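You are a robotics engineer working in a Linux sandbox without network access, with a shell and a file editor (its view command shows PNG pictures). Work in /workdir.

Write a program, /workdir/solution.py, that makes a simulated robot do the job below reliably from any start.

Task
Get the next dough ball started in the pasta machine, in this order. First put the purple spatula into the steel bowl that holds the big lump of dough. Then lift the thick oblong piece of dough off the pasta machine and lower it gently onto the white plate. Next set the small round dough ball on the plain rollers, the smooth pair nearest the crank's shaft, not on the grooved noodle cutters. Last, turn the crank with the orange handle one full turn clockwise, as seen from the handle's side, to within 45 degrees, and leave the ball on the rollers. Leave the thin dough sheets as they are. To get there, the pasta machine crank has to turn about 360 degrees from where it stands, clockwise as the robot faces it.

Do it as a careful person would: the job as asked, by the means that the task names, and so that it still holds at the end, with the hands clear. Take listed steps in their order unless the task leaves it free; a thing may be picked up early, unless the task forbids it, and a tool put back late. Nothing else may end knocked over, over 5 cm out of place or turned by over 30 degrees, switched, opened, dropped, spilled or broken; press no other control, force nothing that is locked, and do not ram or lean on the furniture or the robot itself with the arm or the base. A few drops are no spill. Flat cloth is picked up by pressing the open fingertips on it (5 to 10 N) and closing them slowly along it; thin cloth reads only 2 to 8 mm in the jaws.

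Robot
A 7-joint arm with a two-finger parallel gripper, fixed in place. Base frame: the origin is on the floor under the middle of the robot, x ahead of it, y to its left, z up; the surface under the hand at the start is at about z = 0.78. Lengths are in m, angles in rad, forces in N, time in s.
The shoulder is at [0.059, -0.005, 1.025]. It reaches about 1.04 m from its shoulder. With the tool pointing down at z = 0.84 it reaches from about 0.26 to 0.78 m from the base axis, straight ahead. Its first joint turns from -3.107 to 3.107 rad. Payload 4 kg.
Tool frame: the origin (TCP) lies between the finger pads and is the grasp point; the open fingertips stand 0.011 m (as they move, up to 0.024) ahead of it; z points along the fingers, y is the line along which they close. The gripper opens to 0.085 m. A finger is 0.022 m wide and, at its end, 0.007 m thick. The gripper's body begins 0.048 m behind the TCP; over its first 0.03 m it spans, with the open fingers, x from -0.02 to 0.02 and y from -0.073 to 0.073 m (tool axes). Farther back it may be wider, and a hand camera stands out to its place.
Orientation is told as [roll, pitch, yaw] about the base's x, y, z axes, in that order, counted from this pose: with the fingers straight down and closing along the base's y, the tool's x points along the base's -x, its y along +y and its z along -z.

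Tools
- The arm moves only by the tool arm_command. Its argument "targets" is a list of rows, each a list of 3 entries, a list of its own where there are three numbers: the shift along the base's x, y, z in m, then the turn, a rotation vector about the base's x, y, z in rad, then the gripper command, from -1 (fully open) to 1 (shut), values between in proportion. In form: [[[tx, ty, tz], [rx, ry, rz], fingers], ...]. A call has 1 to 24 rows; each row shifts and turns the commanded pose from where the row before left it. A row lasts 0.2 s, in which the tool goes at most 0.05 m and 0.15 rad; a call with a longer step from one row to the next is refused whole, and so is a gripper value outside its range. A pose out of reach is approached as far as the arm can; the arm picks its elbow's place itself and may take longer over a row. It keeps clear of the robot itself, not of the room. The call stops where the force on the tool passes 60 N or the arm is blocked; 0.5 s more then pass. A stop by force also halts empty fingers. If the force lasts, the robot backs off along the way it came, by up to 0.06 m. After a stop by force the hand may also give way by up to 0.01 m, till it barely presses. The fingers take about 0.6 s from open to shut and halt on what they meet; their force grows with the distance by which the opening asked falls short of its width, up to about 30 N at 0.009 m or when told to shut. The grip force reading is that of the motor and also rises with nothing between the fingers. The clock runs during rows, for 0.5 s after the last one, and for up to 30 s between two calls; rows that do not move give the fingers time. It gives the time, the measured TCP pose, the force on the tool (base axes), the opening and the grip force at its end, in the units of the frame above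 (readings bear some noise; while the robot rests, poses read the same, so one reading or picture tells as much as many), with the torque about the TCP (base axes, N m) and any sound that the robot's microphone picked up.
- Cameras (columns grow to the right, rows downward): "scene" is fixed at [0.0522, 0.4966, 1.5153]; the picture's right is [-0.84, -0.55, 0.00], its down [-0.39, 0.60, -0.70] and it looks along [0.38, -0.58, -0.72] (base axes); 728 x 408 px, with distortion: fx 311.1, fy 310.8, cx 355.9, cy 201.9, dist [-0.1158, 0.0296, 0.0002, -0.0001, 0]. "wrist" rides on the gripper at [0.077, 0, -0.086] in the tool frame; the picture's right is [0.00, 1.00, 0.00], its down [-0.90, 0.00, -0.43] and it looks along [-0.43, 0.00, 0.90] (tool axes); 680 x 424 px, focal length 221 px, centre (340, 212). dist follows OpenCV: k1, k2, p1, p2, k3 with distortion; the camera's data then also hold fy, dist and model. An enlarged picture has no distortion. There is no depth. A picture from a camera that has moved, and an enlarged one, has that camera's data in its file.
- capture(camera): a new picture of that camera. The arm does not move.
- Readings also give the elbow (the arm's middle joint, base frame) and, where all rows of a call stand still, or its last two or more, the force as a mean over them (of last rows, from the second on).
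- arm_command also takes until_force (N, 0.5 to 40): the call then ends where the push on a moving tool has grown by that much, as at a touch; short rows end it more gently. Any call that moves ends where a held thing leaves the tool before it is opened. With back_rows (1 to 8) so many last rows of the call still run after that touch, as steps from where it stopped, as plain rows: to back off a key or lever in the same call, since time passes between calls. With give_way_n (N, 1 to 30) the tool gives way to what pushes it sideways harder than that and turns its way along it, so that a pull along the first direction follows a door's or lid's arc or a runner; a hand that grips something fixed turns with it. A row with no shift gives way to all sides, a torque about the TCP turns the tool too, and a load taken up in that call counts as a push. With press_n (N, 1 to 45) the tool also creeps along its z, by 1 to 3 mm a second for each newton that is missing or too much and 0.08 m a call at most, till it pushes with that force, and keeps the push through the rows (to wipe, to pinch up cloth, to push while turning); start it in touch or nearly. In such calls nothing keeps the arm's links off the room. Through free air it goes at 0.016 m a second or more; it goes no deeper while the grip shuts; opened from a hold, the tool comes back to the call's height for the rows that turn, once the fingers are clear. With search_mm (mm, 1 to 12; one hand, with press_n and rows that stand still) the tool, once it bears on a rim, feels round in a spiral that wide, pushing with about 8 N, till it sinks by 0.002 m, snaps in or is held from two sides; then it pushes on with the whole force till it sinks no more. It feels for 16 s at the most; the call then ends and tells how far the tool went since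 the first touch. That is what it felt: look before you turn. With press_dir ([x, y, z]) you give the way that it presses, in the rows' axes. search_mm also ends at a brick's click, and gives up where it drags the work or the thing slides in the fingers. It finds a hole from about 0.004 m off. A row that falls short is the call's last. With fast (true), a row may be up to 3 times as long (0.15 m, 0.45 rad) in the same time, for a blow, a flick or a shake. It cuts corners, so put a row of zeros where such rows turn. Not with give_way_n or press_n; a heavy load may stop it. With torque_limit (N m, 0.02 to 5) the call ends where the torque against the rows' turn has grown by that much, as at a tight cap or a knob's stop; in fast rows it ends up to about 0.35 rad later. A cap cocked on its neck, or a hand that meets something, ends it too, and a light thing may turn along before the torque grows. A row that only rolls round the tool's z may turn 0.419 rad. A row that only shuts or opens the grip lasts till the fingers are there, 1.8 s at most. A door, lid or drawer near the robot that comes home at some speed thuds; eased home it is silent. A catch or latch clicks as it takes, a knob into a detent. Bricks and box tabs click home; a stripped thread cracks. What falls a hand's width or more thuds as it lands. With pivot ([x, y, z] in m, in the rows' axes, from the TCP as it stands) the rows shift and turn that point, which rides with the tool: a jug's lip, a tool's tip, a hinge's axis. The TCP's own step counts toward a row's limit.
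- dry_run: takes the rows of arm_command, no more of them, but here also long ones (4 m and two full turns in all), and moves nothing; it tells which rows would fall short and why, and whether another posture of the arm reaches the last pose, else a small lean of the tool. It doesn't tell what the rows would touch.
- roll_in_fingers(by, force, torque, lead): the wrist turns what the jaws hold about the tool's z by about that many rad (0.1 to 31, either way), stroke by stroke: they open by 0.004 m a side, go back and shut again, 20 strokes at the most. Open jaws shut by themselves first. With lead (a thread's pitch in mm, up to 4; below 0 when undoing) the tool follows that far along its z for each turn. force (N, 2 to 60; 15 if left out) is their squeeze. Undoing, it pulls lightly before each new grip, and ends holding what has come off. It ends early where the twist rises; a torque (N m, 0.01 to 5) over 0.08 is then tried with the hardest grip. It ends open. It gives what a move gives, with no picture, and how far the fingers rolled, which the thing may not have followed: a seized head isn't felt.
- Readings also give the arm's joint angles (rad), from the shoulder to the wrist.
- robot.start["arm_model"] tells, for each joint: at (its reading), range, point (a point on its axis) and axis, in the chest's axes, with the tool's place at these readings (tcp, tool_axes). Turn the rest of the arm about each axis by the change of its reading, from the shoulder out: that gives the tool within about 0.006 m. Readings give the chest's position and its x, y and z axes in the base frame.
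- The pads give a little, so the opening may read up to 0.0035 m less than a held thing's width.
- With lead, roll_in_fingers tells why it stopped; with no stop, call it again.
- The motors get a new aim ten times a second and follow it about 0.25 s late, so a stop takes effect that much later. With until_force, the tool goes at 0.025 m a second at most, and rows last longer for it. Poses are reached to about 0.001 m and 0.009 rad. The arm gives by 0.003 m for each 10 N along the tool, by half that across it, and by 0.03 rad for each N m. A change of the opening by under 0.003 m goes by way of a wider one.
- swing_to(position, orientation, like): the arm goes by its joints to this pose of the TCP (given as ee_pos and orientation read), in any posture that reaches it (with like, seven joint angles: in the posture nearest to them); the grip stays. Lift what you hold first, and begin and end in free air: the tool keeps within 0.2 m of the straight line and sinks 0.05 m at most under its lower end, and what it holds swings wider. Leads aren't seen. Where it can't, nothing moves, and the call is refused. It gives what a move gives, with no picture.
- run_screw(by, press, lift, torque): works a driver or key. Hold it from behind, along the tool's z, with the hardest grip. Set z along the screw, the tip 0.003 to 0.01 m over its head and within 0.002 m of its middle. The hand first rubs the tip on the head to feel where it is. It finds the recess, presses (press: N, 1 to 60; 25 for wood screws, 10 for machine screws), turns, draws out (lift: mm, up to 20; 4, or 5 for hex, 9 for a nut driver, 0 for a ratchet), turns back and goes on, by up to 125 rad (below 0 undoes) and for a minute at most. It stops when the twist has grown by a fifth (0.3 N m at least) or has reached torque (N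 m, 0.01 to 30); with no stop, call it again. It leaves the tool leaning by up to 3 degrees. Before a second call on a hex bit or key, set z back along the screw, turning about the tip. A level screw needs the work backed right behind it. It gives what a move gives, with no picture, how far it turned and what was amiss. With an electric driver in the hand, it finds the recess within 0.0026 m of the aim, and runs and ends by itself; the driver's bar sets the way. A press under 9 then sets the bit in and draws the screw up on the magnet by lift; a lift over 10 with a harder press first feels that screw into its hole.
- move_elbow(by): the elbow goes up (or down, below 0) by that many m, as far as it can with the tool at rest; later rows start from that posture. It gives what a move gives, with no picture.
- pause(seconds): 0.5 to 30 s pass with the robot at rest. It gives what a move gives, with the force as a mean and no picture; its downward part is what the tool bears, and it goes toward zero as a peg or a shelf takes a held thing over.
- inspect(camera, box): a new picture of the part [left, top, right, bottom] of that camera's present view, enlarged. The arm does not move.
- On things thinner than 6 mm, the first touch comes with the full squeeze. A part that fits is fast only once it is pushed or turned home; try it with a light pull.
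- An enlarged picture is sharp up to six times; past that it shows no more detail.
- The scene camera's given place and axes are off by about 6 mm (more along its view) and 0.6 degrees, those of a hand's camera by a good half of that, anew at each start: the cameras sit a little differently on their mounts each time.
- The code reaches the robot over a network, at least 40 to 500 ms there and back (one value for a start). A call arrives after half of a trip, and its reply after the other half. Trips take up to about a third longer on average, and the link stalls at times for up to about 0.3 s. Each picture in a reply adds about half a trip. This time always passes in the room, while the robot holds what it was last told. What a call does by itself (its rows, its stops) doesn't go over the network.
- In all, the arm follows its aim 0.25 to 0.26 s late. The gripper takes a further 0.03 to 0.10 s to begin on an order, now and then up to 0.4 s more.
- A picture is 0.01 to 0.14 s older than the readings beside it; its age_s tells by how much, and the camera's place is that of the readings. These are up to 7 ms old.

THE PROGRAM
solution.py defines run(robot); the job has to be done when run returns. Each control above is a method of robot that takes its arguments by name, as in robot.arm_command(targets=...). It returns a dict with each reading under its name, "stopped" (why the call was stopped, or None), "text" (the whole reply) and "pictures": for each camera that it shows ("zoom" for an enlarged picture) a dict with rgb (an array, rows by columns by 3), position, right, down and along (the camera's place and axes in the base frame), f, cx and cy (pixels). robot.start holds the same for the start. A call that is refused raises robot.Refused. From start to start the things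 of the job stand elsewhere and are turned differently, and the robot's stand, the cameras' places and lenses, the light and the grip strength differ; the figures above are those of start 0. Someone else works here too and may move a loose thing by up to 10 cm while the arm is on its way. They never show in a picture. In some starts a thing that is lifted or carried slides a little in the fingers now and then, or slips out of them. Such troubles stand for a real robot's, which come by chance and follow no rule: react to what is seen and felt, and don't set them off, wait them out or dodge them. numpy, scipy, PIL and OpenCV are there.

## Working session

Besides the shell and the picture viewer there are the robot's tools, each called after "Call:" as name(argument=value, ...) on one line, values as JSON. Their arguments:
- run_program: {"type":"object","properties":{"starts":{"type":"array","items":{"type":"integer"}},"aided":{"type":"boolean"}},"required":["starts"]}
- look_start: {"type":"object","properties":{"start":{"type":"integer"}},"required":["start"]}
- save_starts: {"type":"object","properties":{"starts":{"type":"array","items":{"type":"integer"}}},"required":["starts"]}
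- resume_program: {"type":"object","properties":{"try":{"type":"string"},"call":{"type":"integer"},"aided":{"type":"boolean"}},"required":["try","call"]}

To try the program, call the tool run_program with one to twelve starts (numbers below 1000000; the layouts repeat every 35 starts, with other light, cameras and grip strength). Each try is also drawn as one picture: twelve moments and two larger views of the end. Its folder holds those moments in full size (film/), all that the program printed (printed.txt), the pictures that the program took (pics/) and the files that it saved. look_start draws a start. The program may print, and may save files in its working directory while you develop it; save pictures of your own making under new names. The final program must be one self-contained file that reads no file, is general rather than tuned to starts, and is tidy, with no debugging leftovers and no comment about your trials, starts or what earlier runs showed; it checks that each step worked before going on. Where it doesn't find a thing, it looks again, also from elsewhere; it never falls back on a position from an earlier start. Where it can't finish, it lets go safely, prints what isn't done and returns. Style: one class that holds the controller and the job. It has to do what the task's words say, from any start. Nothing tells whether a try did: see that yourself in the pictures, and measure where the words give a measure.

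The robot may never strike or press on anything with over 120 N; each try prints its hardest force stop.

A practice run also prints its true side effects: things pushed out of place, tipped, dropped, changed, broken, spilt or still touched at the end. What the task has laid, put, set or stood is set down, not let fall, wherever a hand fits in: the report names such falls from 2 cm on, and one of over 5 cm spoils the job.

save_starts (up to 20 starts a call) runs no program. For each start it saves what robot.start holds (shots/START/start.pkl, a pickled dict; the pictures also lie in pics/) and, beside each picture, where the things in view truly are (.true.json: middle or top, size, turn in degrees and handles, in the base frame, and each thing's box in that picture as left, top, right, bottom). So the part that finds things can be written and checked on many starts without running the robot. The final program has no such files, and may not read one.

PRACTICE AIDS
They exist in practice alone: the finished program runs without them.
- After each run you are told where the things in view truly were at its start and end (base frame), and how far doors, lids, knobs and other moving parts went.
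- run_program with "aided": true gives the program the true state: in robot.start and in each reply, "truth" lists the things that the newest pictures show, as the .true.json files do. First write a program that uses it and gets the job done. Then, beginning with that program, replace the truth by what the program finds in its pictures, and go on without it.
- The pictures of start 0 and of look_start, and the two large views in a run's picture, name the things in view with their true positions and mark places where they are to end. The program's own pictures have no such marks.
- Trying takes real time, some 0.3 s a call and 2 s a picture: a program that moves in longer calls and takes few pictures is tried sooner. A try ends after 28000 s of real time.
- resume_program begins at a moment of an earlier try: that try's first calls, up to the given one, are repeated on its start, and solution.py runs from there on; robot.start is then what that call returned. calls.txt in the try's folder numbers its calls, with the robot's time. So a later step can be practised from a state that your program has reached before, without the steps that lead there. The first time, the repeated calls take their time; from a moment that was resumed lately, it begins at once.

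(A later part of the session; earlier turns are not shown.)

```bash
cd /workdir; wc -l src/*.py solution.py; cat src/00_head.py src/10_motion.py src/20_views.py
```

```text
   116 src/00_head.py
   182 src/10_motion.py
   137 src/20_views.py
   163 src/30_find.py
   109 src/40_plan.py
   157 src/50_look.py
   299 src/60_job.py
  1246 solution.py
  2409 total
"""Start the next dough ball in the pasta machine.

The spatula goes into the bowl, the oblong piece of dough onto the plate and the
ball onto the plain rollers; then the crank is turned once. Units are m, rad and N.
"""
import itertools
from contextlib import suppress
from types import SimpleNamespace

import cv2
import numpy as np
from scipy import ndimage
from scipy.optimize import least_squares, minimize
from scipy.spatial.transform import Rotation

UP = np.array([0.0, 0.0, 1.0])
FLAT = np.array([1.0, 1.0, 0.0])
TOOL_DOWN = np.diag([-1.0, 1.0, -1.0])

# The arm and its hand.
OPEN = 0.085
HAND_LENGTH = 0.31
WRIST_REACH = (0.275, 0.712)
SPIN_RANGE = 2.3
CAMERA_AT = np.array([0.077, 0.0, -0.086])
HAND_SPHERES = np.array([  # x, y, z in the tool's frame, and radius
    (0, 0.03, -0.005, 0.015), (0, -0.03, -0.005, 0.015),
    (0, 0.05, -0.055, 0.022), (0, -0.05, -0.055, 0.022),
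    (0.08, 0.025, -0.1, 0.025), (0.08, -0.025, -0.1, 0.025),
    (-0.045, 0, -0.11, 0.025), (0.055, 0, -0.16, 0.03),
    (0, 0, -0.09, 0.042), (0, 0, -0.14, 0.046), (0, 0, -0.2, 0.048), (0, 0, -0.26, 0.05)])

TABLE_ABOUT = 0.78
TRAVEL_HEIGHT = 0.19
TRIES = 5

# The loose things; heights are counted from the table.
SPATULA_LENGTH, SPATULA_THICKNESS = 0.266, 0.008
BOWL_RADIUS, BOWL_HEIGHT = 0.118, 0.093
BOWL_WALL = ([0.07, 0.087, 0.095, 0.101, 0.107, 0.113, 0.118, 0.126, 0.127],
             [0.003, 0.01, 0.02, 0.03, 0.05, 0.075, 0.095, 0.095, 0.0])
PLATE_RADIUS, PLATE_HEIGHT, PLATE_FLOOR = 0.1, 0.019, 0.007
BALL_RADIUS, BALL_RESTING = 0.018, 0.016
BALL_DEPTH = 0.012  # how far ahead of the TCP the ball's centre is held

# The machine. Its frame stands between the plain rollers, with x along them and away
# from the crank, y toward the crank's shaft and z up. Its long edges are given as (y, z).
ROLLER_HEIGHT = 0.1
SHAFT = np.array([0.0, 0.0145, 0.0])
HANDLE_BACK, CRANK_RADIUS = 0.228, 0.083
GUIDE_EDGE, GUIDE_SLOPE = (-0.0133, 0.0163), -0.4
BALL_SEAT = np.array([0.0, 0.0, 0.031])
MACHINE_EDGES = np.array([(47.5, 12), (33, 21), (14, 18), (-13.3, 16.3), (-32.5, 24), (-51.5, 22),
                          (-65.5, 19), (-84, 19), (-92, 22), (-101, 21)]) / 1000


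def turn(vector):
    return Rotation.from_rotvec(vector).as_matrix()


def turn_vector(matrix):
    return Rotation.from_matrix(matrix).as_rotvec()


def unit(vectors):
    return vectors / np.maximum(np.linalg.norm(vectors, axis=-1, keepdims=True), 1e-9)


def wrap(angle):
    return (angle + np.pi) % (2 * np.pi) - np.pi


def heading(angle):
    return np.stack([np.cos(angle), np.sin(angle), np.zeros_like(angle)], -1)


def bearing(vector):
    return np.arctan2(vector[1], vector[0])


def flat_distance(a, b):
    return np.linalg.norm((a - b) * FLAT, axis=-1)


def level_grid(centre, half, cell):
    """A level square of points about a centre."""
    steps = np.arange(-half, half + cell / 2, cell)
    return centre + np.stack(np.meshgrid(steps, steps, [0.0], indexing="ij"), -1)[:, :, 0]


def meet(origins, rays):
    """The point nearest to several lines of sight."""
    across = np.eye(3) - rays[:, :, None] * rays[:, None, :]
    return np.linalg.lstsq(across.sum(0), np.einsum("nij,nj->i", across, origins), rcond=None)[0]


def tool_axes(spin, lean=0.0, toward=0.0):
    """Tool axes with the camera on the side `spin` and the fingers leaning `toward`."""
    return turn(-lean * heading(toward + np.pi / 2)) @ turn((spin + np.pi) * UP) @ TOOL_DOWN


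def spin_and_tilt(axes):
    """The side of the camera, and the turn that takes the fingers away from straight down."""
    tilt = unit(np.cross(-UP, axes[:, 2])) * np.arccos(np.clip(-axes[2, 2], -1, 1))
    return bearing(turn(-tilt) @ axes[:, 0]), tilt


def tip_ahead(width):
    """How far the fingertips stand ahead of the TCP at an opening."""
    return 0.011 + 0.94 * (np.sqrt(0.0571 ** 2 - (width / 2 - 0.0049) ** 2) - 0.043)


class Mishap(Exception):
    """Something did not go as planned, so the step at hand has to begin anew."""


class PastaJob:
    """The arm's controller, the perception and the four steps of the job."""

    def __init__(self, robot):
        self.robot = robot
        self.arm = robot.start["arm_model"]
        self.chest = np.array(robot.start["chest position"])
        self.shoulder = self.chest + self.arm["point"][1]
        self.read(robot.start)
        self.aim, self.aim_axes, self.opening = self.pos, self.axes, OPEN
        self.mount_error = np.zeros(6)
        self.cast = self.colour_cast([robot.start["pictures"]["wrist"]])
        self.camera_axes = self.axes.T @ self.view(robot.start["pictures"]["wrist"]).axes
        self.table = TABLE_ABOUT
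        self.facing = self.azimuth(self.pos)
        self.spatula = self.bowl = self.rests = self.plate = self.ball = None
        self.origin = self.frame = self.handle = None
        self.turned = 0.0
        self.taken_from = None
        self.freed_at = self.pos

    # ---- Moving ----

    def read(self, reply):
        self.pos = np.array(reply["ee_pos"])
        self.axes = Rotation.from_euler("xyz", reply["orientation"]).as_matrix() @ TOOL_DOWN
        self.width = reply["width"]

    def azimuth(self, point):
        return bearing(point - self.shoulder)

    def outward(self, line, point):
        """Of the two directions along a line, the one that leads away from the robot at a point."""
        return line if line @ heading(self.azimuth(point)) > 0 else -line

    def tool_pose(self, joints):
        pos, axes = np.array(self.arm["tcp"]), np.array(self.arm["tool_axes"]).T
        for i in reversed(range(7)):
            step = turn(unit(np.array(self.arm["axis"][i])) * (joints[i] - self.arm["at"][i]))
            pos = step @ (pos - self.arm["point"][i]) + self.arm["point"][i]
            axes = step @ axes
        return pos + self.chest, axes

    def posture(self, pos, axes):
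        """Joint angles, with the elbow up, that bring the tool to a pose."""
        azimuth = self.azimuth(pos)
        low, high = np.array(self.arm["range"]).T
        guess = [-azimuth, 0.5, 0, 1.3, 0, 1.3, wrap(spin_and_tilt(axes)[0] - azimuth)]

        def miss(joints):
            p, r = self.tool_pose(joints)
            return np.r_[10 * (p - pos), 3 * turn_vector(r @ axes.T), 0.03 * joints[2]]

        guess = np.clip(guess, low + 0.06, high - 0.06)
        return least_squares(miss, guess, bounds=(low + 0.05, high - 0.05)).x

    def in_reach(self, pos, axes):
        wrist = pos - HAND_LENGTH * axes[:, 2]
        return (WRIST_REACH[0] <= np.linalg.norm(wrist - self.shoulder) <= WRIST_REACH[1]
                and abs(wrap(spin_and_tilt(axes)[0] - self.azimuth(wrist))) < SPIN_RANGE)

    def upright(self, point, spin, offset=(0, 0, 0)):
        """The most nearly vertical pose in reach that has a point at an offset in the tool's frame."""
        for lean in sorted(np.arange(-0.6, 0.9, 0.03), key=abs):
            axes = tool_axes(spin, lean, self.azimuth(point))
            if self.in_reach(point - axes @ offset, axes):
                return point - axes @ offset, axes
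        raise Mishap("a place that the job needs is out of reach")

    def swing(self, pos, axes):
        """Go to a pose in free air by the joints, so that the elbow ends up."""
        angles = Rotation.from_matrix(axes @ TOOL_DOWN).as_euler("xyz")
        try:
            self.read(self.robot.swing_to(position=pos.tolist(), orientation=angles.tolist(),
                                          like=self.posture(pos, axes).tolist()))
            self.aim, self.aim_axes = self.pos, self.axes
        except self.robot.Refused:
            self.move(pos, axes)

    def follow(self, poses, until_force=None):
        """Run through poses, one a row; True if a touch that was asked for ended it early."""
        fingers = float(np.clip(1 - 2 * self.opening / OPEN, -1, 1))
        options = {"until_force": until_force} if until_force else {}
        for first in range(0, len(poses), 24):
            rows = []
            for pos, axes in poses[first:first + 24]:
                rows.append([(pos - self.aim).tolist(),
                             turn_vector(axes @ self.aim_axes.T).tolist(), fingers])
                self.aim, self.aim_axes = pos, axes
            reply = self.robot.arm_command(targets=rows, **options)
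            self.read(reply)
            stopped = reply["stopped"]
            if stopped or np.linalg.norm(self.pos - self.aim) > 0.02:
                self.aim, self.aim_axes = self.pos, self.axes
                if until_force and "as was asked" in (stopped or ""):
                    return True
                if "left the tool" in (stopped or ""):
                    self.taken_from = None
                raise Mishap(stopped or "the arm fell short of its aim")
        return False

    def move(self, pos, axes=None, step=0.04, until_force=None):
        """Go straight to a pose, spinning the way round that the last joint allows."""
        axes = self.aim_axes if axes is None else axes
        (spin0, tilt0), (spin1, tilt1) = spin_and_tilt(self.aim_axes), spin_and_tilt(axes)
        here, there = self.azimuth(self.aim), self.azimuth(pos)
        spin = wrap(spin1 - spin0)
        if abs(spin) > 0.3:
            spin = wrap(there - here) + wrap(spin1 - there) - wrap(spin0 - here)
        count = int(1 + max(np.linalg.norm(pos - self.aim) / step,
                            (abs(spin) + np.linalg.norm(tilt1 - tilt0)) / (0.07 + 1.5 * step)))
        poses = [(self.aim + u * (pos - self.aim),
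                  turn(tilt0 + u * (tilt1 - tilt0)) @ tool_axes(spin0 + u * spin))
                 for u in np.arange(1, count + 1) / count]
        return self.follow(poses, until_force)

    def shift(self, offset, step=0.02, until_force=None):
        return self.move(self.aim + offset, step=step, until_force=until_force)

    def rise(self, step=0.03):
        """Back out along the fingers to the height at which the hand clears everything."""
        lack = self.table + TRAVEL_HEIGHT - self.aim[2]
        if lack > 0.005:
            self.shift(self.aim_axes[:, 2] * lack / self.aim_axes[2, 2], step)

    def travel(self, pos, axes, step=0.04):
        """Go up, across and down along the fingers to a pose, and end exactly there."""
        self.rise(min(step, 0.03))
        lack = max(self.table + TRAVEL_HEIGHT - pos[2], 0)
        self.move(pos + axes[:, 2] * lack / axes[2, 2], axes, step)
        if lack:
            self.approach(pos, axes)

    def approach(self, pos, axes):
        """Go slowly to a pose among the things on the table, giving up at a touch."""
        if self.move(pos, axes, 0.02, until_force=5):
            raise Mishap("something is in the hand's way")
        self.settle(pos, axes)

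    def settle(self, pos, axes):
        """Take out what the measured pose still lacks of a pose just gone to."""
        for _ in range(2):
            if 0.0008 < np.linalg.norm(pos - self.pos) < 0.01:
                self.move(self.aim + pos - self.pos, axes @ self.axes.T @ self.aim_axes)

    def grip(self, opening):
        self.opening = opening
        self.follow([(self.aim, self.aim_axes)] * 2)

    def take(self, opening):
        """Close on a thing, and keep in mind where it could be put back."""
        self.grip(opening)
        self.taken_from = self.aim, self.aim_axes

    def lower(self, depth, force):
        """Lower what is held; True if something came to bear it."""
        return self.shift(-depth * UP, 0.003, until_force=force)

    def release(self, opening):
        """Open the fingers and draw the hand back."""
        if self.opening < 0.03:
            self.freed_at = self.pos
        self.taken_from = None
        self.grip(opening)
        self.shift(-0.04 * self.aim_axes[:, 2], 0.008)
        self.rise()

    def recover(self):
        """Empty the hand, putting a held thing back where it came from, and get clear."""
        with suppress(Mishap):
            if self.taken_from is not None:
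                pos, axes = self.taken_from
                self.travel(pos - 0.04 * axes[:, 2], axes, 0.03)
                self.shift(0.04 * axes[:, 2], 0.003, until_force=2)
        opening = max(self.opening, min(self.width + 0.02, OPEN), 0.03)
        for _ in range(3):
            with suppress(Mishap):
                self.release(opening)
                return self.grip(OPEN)
            with suppress(Mishap):
                self.shift(0.02 * UP, 0.005)

    # ---- Pictures ----

    @staticmethod
    def colour_cast(pictures):
        """How far a camera leans from blue to red, read off the green wall and cloth."""
        pixels = np.concatenate([picture["rgb"][::3, ::3].reshape(-1, 3) for picture in pictures])
        red, green, blue = np.log(pixels.T + 8.0)
        leans = (red - blue)[(green - np.maximum(red, blue) > 0.2) & (green > np.log(70))]
        return float(np.median(leans)) if len(leans) else 0.0

    def view(self, picture, on_hand=True):
        """A picture as balanced log colours, with its camera corrected for the mount's error."""
        u, _, vt = np.linalg.svd(np.c_[picture["right"], picture["down"], picture["along"]])
        axes, pos = u @ vt, np.array(picture["position"], float)
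        if on_hand:
            pos, axes = pos + axes @ self.mount_error[:3], axes @ turn(self.mount_error[3:])
        cast = self.cast if on_hand else self.colour_cast([picture])
        smooth = cv2.GaussianBlur(np.float32(picture["rgb"]), (0, 0), 0.8)
        red, green, blue = cv2.split(np.log((smooth + 8) / 255))
        return SimpleNamespace(
            grey=cv2.cvtColor(picture["rgb"], cv2.COLOR_RGB2GRAY), pos=pos, axes=axes,
            light=green, redness=red - green - cast / 2, warmth=red - blue - cast,
            focal=np.array([picture["f"], picture.get("fy", picture["f"])]),
            centre=np.array([picture["cx"], picture["cy"]]) - 0.5,
            dist=np.array(picture.get("dist", np.zeros(5)), float),
            jaws=self.width / OPEN if on_hand else None)

    @staticmethod
    def coloured(view, colour):
        """The pixels of a view that have a named colour."""
        light, redness, warmth = view.light, view.redness, view.warmth
        if colour == "purple":
            return (redness > 0.12) & (warmth < 0.05 + 0.33 * redness) & (light + redness > -1.2)
        if colour == "orange":
            return (warmth + np.maximum(redness, 0) > 0.95) & (redness > -0.3) & (light > -0.95)
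        if colour == "white":
            return (abs(redness) < 0.2) & (abs(warmth) < 0.17) & (light > -0.55)
        return (warmth > 0.21) & (warmth < 0.85) & (redness < 0.14) & (light > -0.9)

    @staticmethod
    def slopes(view, points):
        local = (points - view.pos) @ view.axes
        return np.clip(local[..., :2] / np.maximum(local[..., 2:], 1e-3), -2, 2)

    def project(self, view, points):
        slopes = self.slopes(view, points)
        r2 = (slopes ** 2).sum(-1, keepdims=True)
        return slopes * (1 + view.dist[0] * r2 + view.dist[1] * r2 ** 2) * view.focal + view.centre

    @staticmethod
    def rays(view, pixels):
        bent = (pixels - view.centre) / view.focal
        slopes = bent
        for _ in range(6 if view.dist.any() else 0):
            r2 = (slopes ** 2).sum(-1, keepdims=True)
            slopes = bent / (1 + view.dist[0] * r2 + view.dist[1] * r2 ** 2)
        return unit(np.c_[slopes, np.ones(len(slopes))]) @ view.axes.T

    def seen(self, view, points):
        """Which points lie in a view and are not hidden by the fingers."""
        pixels = self.project(view, points)
        inside = ((pixels >= 0) & (pixels <= np.array(view.grey.shape[::-1]) - 1)).all(-1)
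        if view.jaws is None:
            return inside
        slopes = self.slopes(view, points)
        aside, low = abs(slopes[..., 0]) - 0.33 * view.jaws, slopes[..., 1]
        return inside & (low < np.where(aside < -0.02, 0.6, 0.065 + 0.5 * np.maximum(aside - 0.08, 0)))

    def sample(self, view, image, points):
        """An image of a view read where some points appear in it."""
        pixels = self.project(view, points)
        return ndimage.map_coordinates(np.float32(image), [pixels[..., 1], pixels[..., 0]],
                                       order=1, mode="nearest")

    def share(self, views, colour, points):
        """For each point, the share of the views that see it in which it has a colour."""
        seen = [self.seen(view, points) for view in views]
        hits = [s * self.sample(view, self.coloured(view, colour), points) for s, view in zip(seen, views)]
        return sum(hits) / np.maximum(sum(seen), 1)

    def photo(self):
        return self.robot.capture(camera="wrist")["pictures"]["wrist"]

    def look(self):
        return self.view(self.photo())

    def close_up(self, point, radius):
        """An enlarged hand camera picture of what lies within a radius of a point."""
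        frame = self.view(self.robot.start["pictures"]["wrist"])
        height, width = frame.grey.shape
        frame.pos, frame.axes = self.pos + self.axes @ CAMERA_AT, self.axes @ self.camera_axes
        pixels = self.project(frame, point + radius * np.r_[frame.axes.T, -frame.axes.T])
        low = np.clip(pixels.min(0), 0, [width - 40, height - 40])
        high = np.clip(pixels.max(0), low + 40, [width, height])
        reply = self.robot.inspect(camera="wrist", box=[int(v) for v in (*low, *high)])
        return self.view(reply["pictures"]["zoom"])

    def calibrate(self, pictures):
        """Fit the hand camera's mount and the table's height to features seen from several poses."""
        self.mount_error, self.cast = np.zeros(6), self.colour_cast(pictures)
        sift = cv2.SIFT_create(contrastThreshold=0.015, enable_precise_upscale=True)
        views, marks, looks, pairs = [self.view(picture) for picture in pictures], [], [], []
        for view in views:
            keys, patterns = sift.detectAndCompute(view.grey, None)
            marks.append(self.rays(view, np.array([key.pt for key in keys])) @ view.axes)
            looks.append(np.sqrt(patterns / patterns.sum(1, keepdims=True)))
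        for i, j in itertools.combinations(range(len(views)), 2):
            pairs += [(i, j, marks[i][best.queryIdx], marks[j][best.trainIdx])
                      for best, second in cv2.BFMatcher().knnMatch(looks[i], looks[j], 2)
                      if best.distance < 0.78 * second.distance]
        one, other, mark, other_mark = map(np.array, zip(*pairs))
        places, axes = np.array([v.pos for v in views]), np.array([v.axes for v in views])

        def crossings(error):
            """Of each pair of rays: the miss in pixels, the nearer range, the angle, the height."""
            origins, turned = places + axes @ error[:3], axes @ turn(error[3:])
            a = np.einsum("nij,nj->ni", turned[one], mark)
            b = np.einsum("nij,nj->ni", turned[other], other_mark)
            base, normal = origins[other] - origins[one], np.cross(a, b)
            angle = np.linalg.norm(normal, axis=1) + 1e-9
            far_a, far_b = ((np.cross(base, ray) * normal).sum(1) / angle ** 2 for ray in (b, a))
            miss = (base * normal).sum(1) / angle / (np.hypot(far_a, far_b) + 1e-9) * views[0].focal[0]
            return miss, np.minimum(far_a, far_b), angle, origins[one, 2] + far_a * a[:, 2]

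        error = np.zeros(6)
        miss, distance, angle, _ = crossings(error)
        usable = (abs(miss) < 12) & (distance > 0.15) & (distance < 1.5) & (angle > 0.05)
        for scale in (3, 1, 0.4, 0.3):
            error = least_squares(lambda e: np.r_[crossings(e)[0][usable], 60 * e], error,
                                  loss="cauchy", f_scale=scale, x_scale=0.003).x
        self.mount_error = error
        miss, _, angle, height = crossings(error)
        height = height[usable & (abs(miss) < 0.8) & (angle > 0.25) & (abs(height - self.table) < 0.05)]
        if len(height) > 30:
            near = abs(height[:, None] - height) < 0.004
            self.table = float(np.median(height[near[near.sum(1).argmax()]]))
```

```bash
cd /workdir; cat src/30_find.py src/40_plan.py
```

```text
    # ---- Finding things ----

    def patches(self, view, colour, least=30):
        """The rays and mean redness of each whole patch of a colour in a view."""
        mask = cv2.morphologyEx(np.uint8(self.coloured(view, colour)), cv2.MORPH_CLOSE, np.ones((5, 5)))
        count, labels, stats, _ = cv2.connectedComponentsWithStats(mask)
        for label in 1 + np.flatnonzero(stats[1:count, cv2.CC_STAT_AREA] >= least):
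            patch = labels == label
            if not (patch[[0, -1]].any() or patch[:, [0, -1]].any()):
                yield self.rays(view, np.argwhere(patch)[:, ::-1]), view.redness[patch].mean()

    @staticmethod
    def outline(view, rays, height):
        """A patch as it would lie at a height: its middle, long direction, length and width."""
        if rays[:, 2].max() > -0.2 or view.pos[2] < height + 0.03:
            return None
        points = view.pos + rays * (height - view.pos[2]) / rays[:, 2:]
        areas = (rays @ view.axes[:, 2] / -rays[:, 2]) ** 3
        middle = np.average(points, 0, areas)
        along = np.r_[np.linalg.eigh(np.cov(points[:, :2].T, aweights=areas))[1][:, 1], 0]
        s, t = (points - middle) @ along, (points - middle) @ np.cross(UP, along)
        return SimpleNamespace(eye=view.pos, middle=middle, along=along, s=s, t=t,
                               length=np.ptp(s), width=np.ptp(t))

    def find_spatula(self, views):
        """The spatula's middle and the direction from there to its handle's end, or None."""
        sights = []
        for view in views:
            for rays, _ in self.patches(view, "purple", 100):
                shape = self.outline(view, rays, self.table + 0.006)
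                if shape is None or not (0.2 < shape.length < 0.55 and shape.width > 0.03):
                    continue
                share = (shape.s - shape.s.min()) / shape.length
                if shape.t[share > 0.6].std() > shape.t[share < 0.4].std():
                    share = 1 - share
                stem = (share > 0.55) & (share < 0.95)
                line = np.polyfit(shape.s[stem], shape.t[stem], 1)
                ends = [shape.middle + s * shape.along + np.polyval(line, s) * np.cross(UP, shape.along)
                        for s in shape.s[[share.argmin(), share.argmax()]]]
                sights.append((view.pos, np.array(ends)))
        poses = [(0.008, ends) for _, ends in sights]
        for one, other in itertools.combinations(sights, 2):
            eyes = np.array([one[0], other[0]])
            if np.linalg.norm(eyes[0] - eyes[1]) > 0.05:
                rays = unit(np.stack([one[1], other[1]], 1) - eyes)
                ends = np.array([meet(eyes, pair) for pair in rays])
                poses.append((np.linalg.norm(np.cross(ends[:, None] - eyes, rays), axis=-1).max(), ends))
        poses = [(doubt + abs(np.linalg.norm(ends[1] - ends[0]) - SPATULA_LENGTH) / 2, ends)
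                 for doubt, ends in poses if ends[:, 2].min() > self.table - 0.02]
        doubt, ends = min(poses, key=lambda pose: pose[0], default=(1, None))
        return (ends.mean(0), unit(ends[1] - ends[0])) if doubt < 0.016 else None

    def ring_score(self, views, channel, centres, radius, gap, sphere):
        """How fully a channel drops outward across a circle about each centre, at most 1."""
        angles = np.linspace(0, 2 * np.pi, 32 if sphere else 64, endpoint=False)
        total, count = 0, 10
        for view in views:
            spokes = heading(angles)
            if sphere:
                sight = unit(centres - view.pos)[:, None]
                side = unit(np.cross(sight, view.axes[:, 0]))
                spokes = spokes[:, :1] * side + spokes[:, 1:2] * np.cross(sight, side)
            inner, outer = (centres[:, None] + (radius + d) * spokes for d in (-gap, gap))
            seen = self.seen(view, inner) & self.seen(view, outer)
            image = channel(view)
            drop = self.sample(view, image, inner) - self.sample(view, image, outer)
            total, count = total + (seen * drop / (abs(drop) + 0.1)).sum(1), count + seen.sum(1)
        return total / count

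    def find_round(self, views, around, half, colour, channel, radius, sphere=False):
        """The centre of a round thing at the height of `around` and within `half` of it, or None."""
        cell = min(radius / 4, 0.01)
        grid = level_grid(around, half, cell)
        filled = ndimage.uniform_filter(self.share(views, colour, grid), int(radius / cell))
        centres = grid[(filled > 0.25) | (half < 1.5 * radius)]
        for gap in (cell, 0.004, 0.0025):
            if not len(centres):
                return None
            scores = self.ring_score(views, channel, centres, radius, gap, sphere)
            if gap == cell:
                self.last_score = scores.max()
            if gap == cell and scores.max() < 0.25:
                return None
            best = centres[scores.argmax()]
            weights = np.maximum(scores - 0.85 * scores.max(), 0) * (flat_distance(centres, best) < 2 * gap)
            found = np.average(centres, 0, weights + 1e-12)
            centres = level_grid(found, 1.5 * gap, gap / 4).reshape(-1, 3)
        return found

    def ring_stays(self, centre, radius, channel, tolerance):
        """Whether a new picture shows a round thing no farther than a tolerance from its place."""
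        centres = level_grid(centre, 0.12, 0.005).reshape(-1, 3)
        scores = self.ring_score([self.look()], channel, centres, radius, 0.005, False)
        return scores[flat_distance(centres, centre) < tolerance].max() > max(0.88 * scores.max(), 0.2)

    def find_plate(self, views, around, half):
        around = around * FLAT + (self.table + PLATE_HEIGHT) * UP
        return self.find_round(views, around, half, "white", lambda v: v.light, PLATE_RADIUS)

    def find_bowl(self, views, around, half):
        around = around * FLAT + (self.table + BOWL_HEIGHT) * UP
        return self.find_round(views, around, half, "dough", lambda v: v.warmth, BOWL_RADIUS)

    def find_ball(self, views, around, half):
        return self.find_round(views, around, half, "dough", lambda v: v.warmth + v.light / 2,
                               BALL_RADIUS, sphere=True)

    def find_oblong(self, views, colour, length, width, redness=(-9, 9)):
        """The thing of a colour and size over the table that most views agree on, or None."""
        patches = [(view, rays) for view in views for rays, red in self.patches(view, colour)
                   if redness[0] < red < redness[1]]
        found = []
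        for pair in itertools.combinations(patches, 2):
            eyes = np.array([view.pos for view, _ in pair])
            sights = unit(np.array([rays.mean(0) for _, rays in pair]))
            middle = meet(eyes, sights)
            miss = np.linalg.norm(np.cross(middle - eyes[0], sights[0]))
            if np.linalg.norm(np.cross(*sights)) < 0.15 or miss > 0.008:
                continue
            if not -0.01 < middle[2] - self.table < 0.22 or flat_distance(middle, self.shoulder) > 0.9:
                continue
            shapes = [self.outline(view, rays, middle[2]) for view, rays in pair]
            if None not in shapes:
                misfit = miss + max(abs(s.length - length) + abs(s.width - width) for s in shapes)
                along = unit(shapes[0].along + shapes[1].along * np.sign(shapes[0].along @ shapes[1].along))
                found.append(SimpleNamespace(misfit=misfit, middle=middle, along=along))
        found = sorted((f for f in found if f.misfit < 0.04), key=lambda f: f.misfit)
        return max(found, key=lambda f: sum(flat_distance(f.middle, g.middle) < 0.02 for g in found),
                   default=None)

    def find_handle(self, views):
        return self.find_oblong(views, "orange", 0.08, 0.025, (0.15, 9))

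    def edge_score(self, views, origin, yaw, offsets, gap):
        """How well the machine's long edges match some views, for each sideways offset."""
        frame = turn(yaw * UP)
        lines = np.linspace(-0.06, 0.06, 24)[:, None, None] * frame[:, 0] + MACHINE_EDGES @ frame[:, 1:].T
        points = origin + lines + np.reshape(offsets, (-1, 1, 1, 1)) * frame[:, 1]
        score = 0
        for view in views:
            image = view.light + view.redness / 2
            step = (self.sample(view, image, points + gap * frame[:, 1])
                    - self.sample(view, image, points - gap * frame[:, 1]))
            step = self.seen(view, points) * step / (abs(step) + 0.25)
            score = score + abs(step.reshape(len(points), 4, 6, -1).mean(2)).mean((1, 2))
        return score / len(views)

    def fit_machine(self, views, origin, yaw, half):
        """The origin and yaw near a guess at which the machine's edges match, or None."""
        offsets, yaws = np.arange(-half, half, 0.001), yaw + np.arange(-0.1, 0.101, 0.0125)
        scores = np.array([self.edge_score(views, origin, y, offsets, 0.0012) for y in yaws])
        i, k = np.unravel_index(scores.argmax(), scores.shape)
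        side = heading(yaws[i] + np.pi / 2)

        def pose(x):
            return origin + (offsets[k] + x[0] / 1000) * side + x[1] / 1000 * UP, yaws[i] + x[2] / 100

        fit = minimize(lambda x: 0.002 * x[1] ** 2 - self.edge_score(views, *pose(x), 0.0, 0.0007)[0],
                       np.zeros(3), method="Nelder-Mead",
                       options={"initial_simplex": np.r_[np.eye(3), [np.zeros(3)]], "xatol": 0.03})
        self.last_score = (-fit.fun, scores.max(), np.sort(scores.max(0)[abs(offsets - offsets[k]) > 0.003])[-1])
        return pose(fit.x) if -fit.fun > 0.3 else None

    # ---- Planning ----

    def lump_heights(self, views):
        """A map of the heights in the bowl, from the level at which the views' textures agree."""
        grid = level_grid(self.bowl * FLAT + self.table * UP, 0.116, 0.002)
        radii = flat_distance(grid, self.bowl)
        wall = np.interp(radii, *BOWL_WALL)
        textures = []
        for view in views:
            size = view.focal[0] / np.linalg.norm(self.bowl - view.pos) / 1000
            grey = np.float32(view.grey)
            texture = cv2.GaussianBlur(grey, (0, 0), 0.8 * size) - cv2.GaussianBlur(grey, (0, 0), 4 * size)
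            texture /= np.sqrt(cv2.GaussianBlur(texture ** 2, (0, 0), 4 * size) + 0.5)
            textures.append(texture * ~ndimage.binary_dilation(self.coloured(view, "purple"), iterations=4))
        levels, agreement = np.arange(0, 0.125, 0.002), []
        for level in levels:
            points = grid + level * UP
            seen = [self.seen(v, points) * self.sample(v, t, points) for v, t in zip(views, textures)]
            agreement.append(ndimage.gaussian_filter(sum(a * b for a, b in itertools.combinations(seen, 2)), 2.5))
        heights = ndimage.median_filter(levels[np.argmax(agreement, 0)], 7)
        lump = ndimage.gaussian_filter(self.share(views, "dough", grid + heights[..., None] * UP), 2) > 0.5
        lump = ndimage.binary_opening(lump & (radii < 0.102), iterations=4)
        hull = cv2.convexHull(np.argwhere(lump)[:, ::-1].astype(np.int32)) if lump.any() else None
        if hull is None:
            raise Mishap("no lump of dough is seen in the bowl")
        return np.maximum(wall, heights * cv2.fillConvexPoly(np.zeros(lump.shape, np.uint8), hull, 1))

    @staticmethod
    def spatula_rests(heights):
        """Ways for the spatula to lie in the bowl, about the bowl's foot; deep ones cost least."""
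        blade = [(s, t) for s in np.arange(-0.122, -0.04, 0.01) for t in (-0.027, -0.013, 0, 0.013, 0.027)]
        stem = [(s, t) for s in np.arange(-0.04, 0.134, 0.005) for t in (-0.009, 0.009)]
        s, t = np.array([(-0.133, -0.015), (-0.133, 0.015)] + blade + stem).T
        way, aside, out, pitch = (a.reshape(-1, 1) for a in np.meshgrid(
            np.arange(0, 2 * np.pi, np.pi / 16), np.arange(-0.07, 0.071, 0.01),
            np.arange(0.015, 0.07, 0.01), np.arange(0.05, 0.5, 0.075)))
        along, across = heading(way), heading(way + np.pi / 2)
        points = (out + s * np.cos(pitch))[..., None] * along + (aside + t)[..., None] * across
        radii = np.linalg.norm(points, axis=-1)
        cells = (points[..., :2].transpose(2, 0, 1) + 0.116) / 0.002
        floor = np.maximum(ndimage.map_coordinates(heights, cells, order=1), np.interp(radii, *BOWL_WALL))
        level = (floor - s * np.sin(pitch)).max(1, keepdims=True) + SPATULA_THICKNESS / 2
        cost = level - 0.018 * np.sin(pitch) + 0.6 * np.maximum(np.hypot(out, aside) - 0.062, 0)
        return SimpleNamespace(middles=out * along[:, 0] + aside * across[:, 0] + level * UP,
                               alongs=along[:, 0] * np.cos(pitch) + UP * np.sin(pitch),
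                               costs=cost[:, 0] + (radii[:, s < -0.04].max(1) > 0.111))

    def spatula_rest(self, ahead):
        """The best place for the spatula in the bowl: its middle and the way to its handle's end.

        The hand, whose camera is `ahead` (1) or behind (-1) on that way, must reach the place,
        and the handle must leave room over the plate and the ball.
        """
        middles, alongs = self.bowl * FLAT + self.table * UP + self.rests.middles, self.rests.alongs
        spins = abs(wrap(bearing(ahead * alongs.T) - self.azimuth(self.bowl)))
        costs = self.rests.costs + (spins > SPIN_RANGE - 0.1)
        ends = middles + alongs * SPATULA_LENGTH / 2
        if self.plate is not None:
            costs += 0.3 * np.maximum(0.14 - flat_distance(ends, self.plate), 0)
        if self.ball is not None:
            way_in = self.ball - 0.07 * heading(self.azimuth(self.ball))
            costs += 0.3 * np.maximum(0.14 - flat_distance(ends, way_in), 0)
        for best in np.argsort(costs)[:2000]:
            if self.in_reach(middles[best] + 0.09 * UP, self.spatula_axes(alongs[best], ahead)):
                return middles[best], alongs[best]
        raise Mishap("the bowl is out of reach")

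    @staticmethod
    def spatula_axes(along, ahead):
        """Tool axes for a grip across the spatula's handle from above."""
        across = unit(np.cross(-UP, ahead * along))
        return np.c_[ahead * along, across, np.cross(ahead * along, across)]

    def obstacles(self):
        """Points on the things that stand high enough to be in the hand's way."""
        circle = heading(np.linspace(0, 2 * np.pi, 48))
        points = [np.zeros((1, 3))]
        if self.bowl is not None:
            points += [self.bowl + 0.126 * circle, self.bowl + 0.118 * circle - 0.04 * UP,
                       self.bowl + 0.05 * circle + 0.015 * UP]
        if self.plate is not None:
            points.append(self.plate + PLATE_RADIUS * circle - 0.01 * UP)
        if self.spatula is not None and self.spatula[0][2] > self.table + 0.04:
            points.append(self.spatula[0] + np.linspace(-0.5, 0.5, 20)[:, None] * SPATULA_LENGTH * self.spatula[1])
        if self.origin is not None:
            body = np.meshgrid(np.linspace(-0.09, 0.09, 10), np.linspace(-0.1, 0.05, 8), (-0.06, -0.02, 0.02))
            crank = np.linspace(SHAFT + (-0.1, 0, 0), self.handle + (0.045, 0, 0), 8)
            grip = self.handle + np.linspace((-0.04, 0.01, 0.01), (0.04, 0.01, 0.01), 5)
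            points.append(self.on_machine(np.r_[np.stack(body, -1).reshape(-1, 3), crank, grip]))
        return np.concatenate(points)

    def roomiest(self, poses, back, enough=0.02):
        """The first of some poses that leaves the hand room, coming from `back` along the fingers."""
        obstacles, best, most = self.obstacles(), None, -np.inf
        for pos, axes in poses:
            if self.in_reach(pos, axes) and self.in_reach(pos - back * axes[:, 2], axes):
                centres = pos + (HAND_SPHERES[:, :3] - np.array([0, 0.03, 0.06])[:, None, None] * UP) @ axes.T
                room = (np.linalg.norm(centres[..., None, :] - obstacles, axis=-1).min(-1) - HAND_SPHERES[:, 3]).min()
                if room > most:
                    best, most = (pos, axes), room
                if room > enough:
                    break
        if best is None:
            raise Mishap("a place that the job needs is out of reach")
        return best

    def on_machine(self, local):
        return self.origin + np.asarray(local) @ self.frame.T
```

```bash
cd /workdir; cat src/50_look.py; cat dev/faults.py dev/debug.py dev/build.sh
```

```text
    # ---- Looking ----

    def tour(self, facing):
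        """Hand camera pictures of the table from five poses about a direction."""
        pictures = []
        self.rise()
        for side, out, height, spin, lean in ((0, 0.42, 0.35, 0, 0.25), (-0.3, 0.45, 0.35, 1.3, 0.1),
                                              (0.15, 0.5, 0.32, 0, 0.6), (0.5, 0.47, 0.35, -1.3, 0.1),
                                              (0.25, 0.33, 0.34, -0.2, -0.05)):
            way = facing + side
            pos = self.shoulder * FLAT + out * heading(way) + (self.table + height) * UP
            go = self.move if pictures or self.origin is not None else self.swing
            go(pos, tool_axes(way + spin, lean, way))
            pictures.append(self.photo())
        return pictures

    def look_at(self, point, radius, distance, sides=(-0.05, 0.05), spin=None):
        """Close-ups of a place from above, from poses side by side."""
        views = []
        spin = self.azimuth(point) if spin is None else spin
        for side in sorted(sides, key=lambda s: flat_distance(point - s * heading(spin - np.pi / 2), self.aim)):
            self.travel(*self.upright(point, spin, (0.055 if radius < 0.2 else 0.01, side, distance)))
            views.append(self.close_up(point, radius))
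        return views

    def table_middle(self):
        return self.shoulder * FLAT + 0.45 * heading(self.facing) + self.table * UP

    def search(self, name, find):
        """Look for a thing all over the table, turning further each time."""
        for side in (0, 0.4, -0.4):
            found = find([self.view(picture) for picture in self.tour(self.facing + side)])
            if found is not None:
                return found
        raise Mishap(f"the {name} is nowhere to be seen")

    def survey(self):
        """Calibrate the hand camera and get a first idea of where everything is."""
        start = self.robot.start["pictures"]
        grid = level_grid(self.shoulder * FLAT + self.table * UP, 0.9, 0.01)
        views = [self.view(start["wrist"]), self.view(start["scene"], on_hand=False)]
        purple = ndimage.gaussian_filter(self.share(views, "purple", grid), 3)
        if purple.max() > 0.1:
            self.facing = self.azimuth(grid[np.unravel_index(purple.argmax(), purple.shape)]) + 0.1
        pictures = [start["wrist"]] + self.tour(self.facing)
        self.calibrate(pictures)
        views = [self.view(picture) for picture in pictures]
        self.spatula = self.find_spatula(views)
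        self.plate = self.find_plate(views, self.table_middle(), 0.6)
        self.bowl = self.find_bowl(views, self.table_middle(), 0.6)
        self.ball = self.find_ball(views, self.table_middle() + BALL_RESTING * UP, 0.6)
        self.locate_machine(self.find_handle(views) or self.search("crank's handle", self.find_handle))

    def locate_machine(self, handle):
        """Fit the machine's frame to its edges, starting from the crank's handle."""
        views = self.look_at(handle.middle, 0.07, 0.16, spin=self.facing)
        handle = self.find_handle(views) or handle
        yaw = bearing(handle.along * np.sign(handle.along @ heading(self.facing)))
        guess = (handle.middle + HANDLE_BACK * heading(yaw)) * FLAT + (self.table + ROLLER_HEIGHT) * UP
        guess -= 0.04 * heading(yaw + np.pi / 2)
        for radius, distance, half in ((0.17, 0.17, 0.12), (0.09, 0.13, 0.02)):
            views = self.look_at(guess, radius, distance, (-0.06, 0), yaw)
            fit = self.fit_machine(views, guess, yaw, half)
            if fit is None:
                raise Mishap("the pasta machine is not recognised")
            guess, yaw = fit
        self.frame = turn(yaw * UP)
        self.origin = guess + self.frame[:, 0] * (HANDLE_BACK - (guess - handle.middle) @ self.frame[:, 0])
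        self.handle = (handle.middle - self.origin) @ self.frame
        if abs(np.linalg.norm((self.handle - SHAFT)[1:]) - CRANK_RADIUS) > 0.012:
            self.origin = None
            raise Mishap("the crank's handle does not fit the pasta machine")
        self.table = self.origin[2] - ROLLER_HEIGHT

    def locate_spatula(self):
        """Find the spatula from right above it; gives the views."""
        for _ in range(4):
            middle, along = self.spatula or self.search("spatula", self.find_spatula)
            views = self.look_at(middle, 0.25, 0.26, spin=bearing(self.outward(along, middle)))
            self.spatula = self.find_spatula(views)
            if self.spatula is not None and np.linalg.norm(self.spatula[0] - middle) < 0.04:
                return views
        raise Mishap("the spatula is not made out")

    def locate_bowl(self):
        """Find the bowl from close by; gives three views between which it has stood still."""
        for _ in range(4):
            if self.bowl is None:
                self.bowl = self.search("bowl", lambda views: self.find_bowl(views, self.table_middle(), 0.6))
            expected = self.bowl
            views = self.look_at(expected - 0.02 * UP, 0.14, 0.17, (-0.06, 0, 0.06))
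            first, last = (self.find_bowl([view], expected, 0.13) for view in (views[0], views[-1]))
            self.bowl = last
            if first is None or last is None:
                continue
            if flat_distance(last, first) < 0.015 and flat_distance(last, expected) < 0.03:
                self.bowl = (first + last) / 2
                return views
        raise Mishap("the bowl is not made out")

    def locate_plate(self):
        for _ in range(2):
            if self.plate is None:
                self.plate = self.search("plate", lambda views: self.find_plate(views, self.table_middle(), 0.6))
            views = self.look_at(self.plate, 0.22, 0.22, (0,))
            self.plate = self.find_plate(views, self.plate, 0.13)
            if self.plate is not None:
                return views
        raise Mishap("the plate is not made out")

    def find_ball_anywhere(self, views):
        for height in (self.table + BALL_RESTING, self.on_machine(BALL_SEAT)[2]):
            found = self.find_ball(views, self.table_middle() * FLAT + height * UP, 0.6)
            if found is not None:
                return found
        return None

    def locate_ball(self):
        for _ in range(2):
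            if self.ball is None:
                self.ball = self.search("ball", self.find_ball_anywhere)
            views = self.look_at(self.ball, 0.14, 0.22, (-0.04, 0.04))
            self.ball = self.find_ball(views, self.ball, 0.12)
            if self.ball is not None:
                return self.ball
        raise Mishap("the ball is not made out")

    def piece_on_guide(self, views):
        """How far along the rollers the piece's middle is, if it leans on the guide sheet."""
        along = np.arange(-0.09, 0.09, 0.001)
        lines = [[(x, y, 0.0087 - 0.84 * y) for x in along] for y in (-0.026, -0.016, -0.006)]
        labels, count = ndimage.label(self.share(views, "dough", self.on_machine(lines)).mean(0) > 0.75)
        runs = [along[labels == label] for label in range(1, count + 1)]
        run = max(runs, key=len, default=[])
        return run.mean() if 55 < len(run) < 100 else None

    def find_piece(self, views):
        return self.find_oblong(views, "dough", 0.076, 0.04)

    def read_crank(self):
        """Look at the crank's handle and bring the count of its turn up to date."""
        for distance in (0.2, 0.26):
            views = self.look_at(self.on_machine(SHAFT + (-HANDLE_BACK, 0.02, 0)), 0.15, distance,
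                                 (-0.06, 0.02), bearing(self.frame[:, 0]))
            handle = self.find_handle(views)
            if handle is not None:
                _, y, z = (handle.middle - self.origin) @ self.frame - SHAFT
                _, y0, z0 = self.handle - SHAFT
                self.turned += wrap(np.arctan2(z, y) - np.arctan2(z0, y0) - self.turned)
                return
        raise Mishap("the crank's handle is not made out")

    def holds_dough(self):
        points = self.pos + np.array([(0.012, y, z) for y in (-0.002, 0.002) for z in (0.02, 0.024)]) @ self.axes.T
        view = self.close_up(self.pos + 0.02 * self.axes[:, 2], 0.04)
        return self.sample(view, view.warmth, points).mean() > 0.2

FAULTS={3:[('move_spatula',1.0),('move_piece',0.6),('move_ball',0.05)],
        7:[('move_spatula',0.55),('move_piece',-1.0),('move_ball',0.4)],
        14:[('move_spatula',0.7),('move_piece',0.05),('move_ball',0.7)],
        17:[('move_spatula',0.4),('move_piece',-0.5),('move_ball',1.0)]}


# ---- development logging ----
import pickle as _pickle, time as _time
_plain_run = run
HOMES={0:(0.365,-0.09,1.176),1:(0.235,-0.294,1.16),3:(0.424,-0.178,1.108),4:(0.2,-0.318,1.177),6:(0.419,-0.19,1.114),7:(0.256,-0.276,1.171),8:(0.258,-0.274,1.149),11:(0.415,-0.09,1.134),12:(0.349,0.141,1.192),14:(0.517,0.168,1.094),17:(0.376,-0.012,1.168),18:(0.404,-0.22,1.097),19:(0.222,-0.303,1.153)}
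FAULTS={}
def inject(where,frac,P):
    '''practice only: open the fingers once, part of the way along a carry, to test the recovery'''
    import inspect
    f=PastaJob.travel; done=[]
    def g(self,pos,axes,step=0.04):
        fr=inspect.currentframe().f_back
        while fr.f_code.co_name=='g': fr=fr.f_back
        if not done and fr.f_code.co_name==where and self.taken_from is not None and flat_distance(pos,self.aim)>0.15 and (frac>=0 or flat_distance(pos,self.plate)<0.1):
            done.append(1); self.rise(); p=self.aim+abs(frac)*(pos-self.aim)*FLAT
            self.move(p,axes if abs(frac)>0.5 else None,step); P('INJECT',where,frac)
            o=self.opening; self.grip(0.06); self.grip(o)
            if where=='move_spatula': self.taken_from=None; raise Mishap('injected')
        return f(self,pos,axes,step)
    PastaJob.travel=g
def run(robot):
    log=open('log.txt','w',buffering=1); T={}; st={'n':0,'t':0,'depth':0}
    np.set_printoptions(suppress=True,precision=4,linewidth=200)
    def P(*a): print('%3d %5.1f '%(st['n'],st['t'])+'  '*st['depth']+' '.join(map(str,a)),file=log)
    def truth(r):
        for t in r.get('truth') or []:
            if t['name'] not in ('purple spatula','floury dough bowl','flattened dough piece','side plate','dough ball','pasta machine crank'): continue
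            k='centre' if 'centre' in t else 'top'; o=T.get(t['name'])
            if o is None or np.linalg.norm(np.array(o[k])-t[k])>0.003 or abs(o.get('now',0)-t.get('now',0))>3:
                P('   TRUE',t['name'],t[k],t.get('yaw',''),t.get('tilt',''),t.get('now','')); T[t['name']]=t
    class R:
        def __getattr__(s,n):
            f=getattr(robot,n)
            if n in('start','Refused'): return f
            def g(**k):
                r=f(**k); st['n']+=1; st['t']=r.get('clock',st['t'])
                if 'ee_pos' in r and (r.get('stopped') or np.linalg.norm(r['contact_force'])>4 or r.get('sound') or 'heard' in r['text']):
                    P('   CALL',n,k.get('until_force',''),np.round(r['ee_pos'],4),'F',r['contact_force'],'w',r['width'],(r.get('stopped') or '')[-70:],r.get('sound',''))
                st['last']=r; truth(r)
                if n in('capture','inspect'):
                    p=dict(r['pictures']['wrist' if n=='capture' and k.get('camera')=='wrist' else 'zoom' if n=='inspect' else 'scene']); J=st['job']
                    p['rgb']=cv2.imencode('.png',p['rgb'])[1]
                    _pickle.dump(dict(p=p,truth=dict(T),**{a:getattr(J,a,None) for a in('mount_error','cast','table','width','pos','axes','origin','frame','handle','bowl','plate','ball','spatula','piece','facing')}),open('v%03d.pkl'%st['n'],'wb'))
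                return r
            return g
    def short(v):
        if isinstance(v,np.ndarray): return str(v) if v.size<5 else f'<{v.shape}>'
        if isinstance(v,(tuple,list)): return '('+' '.join(short(x) for x in v[:3])+')'
        if isinstance(v,SimpleNamespace): return f'{v.middle} {v.along} {v.misfit:.3f}' if hasattr(v,'misfit') else 'view'
        return '%.4f'%v if isinstance(v,float) else str(v)
    def hook(name,enter):
        f=getattr(PastaJob,name)
        def g(self,*a,**k):
            st['job']=self
            if enter: P('>',name); st['depth']+=1
            try: r=f(self,*a,**k)
            except Exception as e:
                if enter: st['depth']-=1
                P('!',name,repr(e)[:200]); raise
            if enter: st['depth']-=1
            x=''
            if name in('find_plate','find_bowl','find_ball','fit_machine'): x=np.round(getattr(self,'last_score',0),2)
            if name=='calibrate': x=(self.mount_error*1000,round(self.table,4),round(self.cast,2))
            if name in('take','release'): x=(self.pos,self.width,st['last'].get('finger_force'),st['last'].get('joint angles'))
            if name=='read_crank': x=np.degrees(self.turned).round(1)
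            if name=='locate_machine': x=(self.origin,np.degrees(bearing(self.frame[:,0])).round(2),self.handle)
            if name=='roomiest': x=np.round([spin_and_tilt(r[1])[0],np.linalg.norm(spin_and_tilt(r[1])[1])],2)
            if r is not None or not enter or len(str(x)): P('=',name,short(r),str(x).replace('array','').replace('np.float64',''))
            return r
        setattr(PastaJob,name,g)
    for n in dir(PastaJob):
        if n.startswith(('locate_','move_','pinch_','grasp_')) or n in('survey','search','recover','turn_crank','read_crank','spatula_in_bowl','piece_on_plate','ball_on_rollers','crank_turned'): hook(n,True)
        elif n in('find_spatula','find_plate','find_bowl','find_ball','find_handle','find_piece','fit_machine','calibrate','take','release','holds_dough','piece_on_guide','ring_stays','spatula_rest','roomiest'): hook(n,False)
    truth(robot.start)
    for s,faults in FAULTS.items():
        if np.linalg.norm(np.array(robot.start['ee_pos'])-HOMES[s])<0.002:
            for where,frac in faults: inject(where,frac,P)
    _plain_run(R())
#!/bin/bash
cd /workdir
if [ "$1" = clean ]; then cat src/*.py > solution.py; elif [ "$1" = faults ]; then cat src/*.py dev/debug.py dev/faults.py > solution.py; else cat src/*.py dev/debug.py > solution.py; fi
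python -c "import ast;ast.parse(open('solution.py').read())" && python -m pyflakes solution.py 2>/dev/null; wc -l solution.py
```

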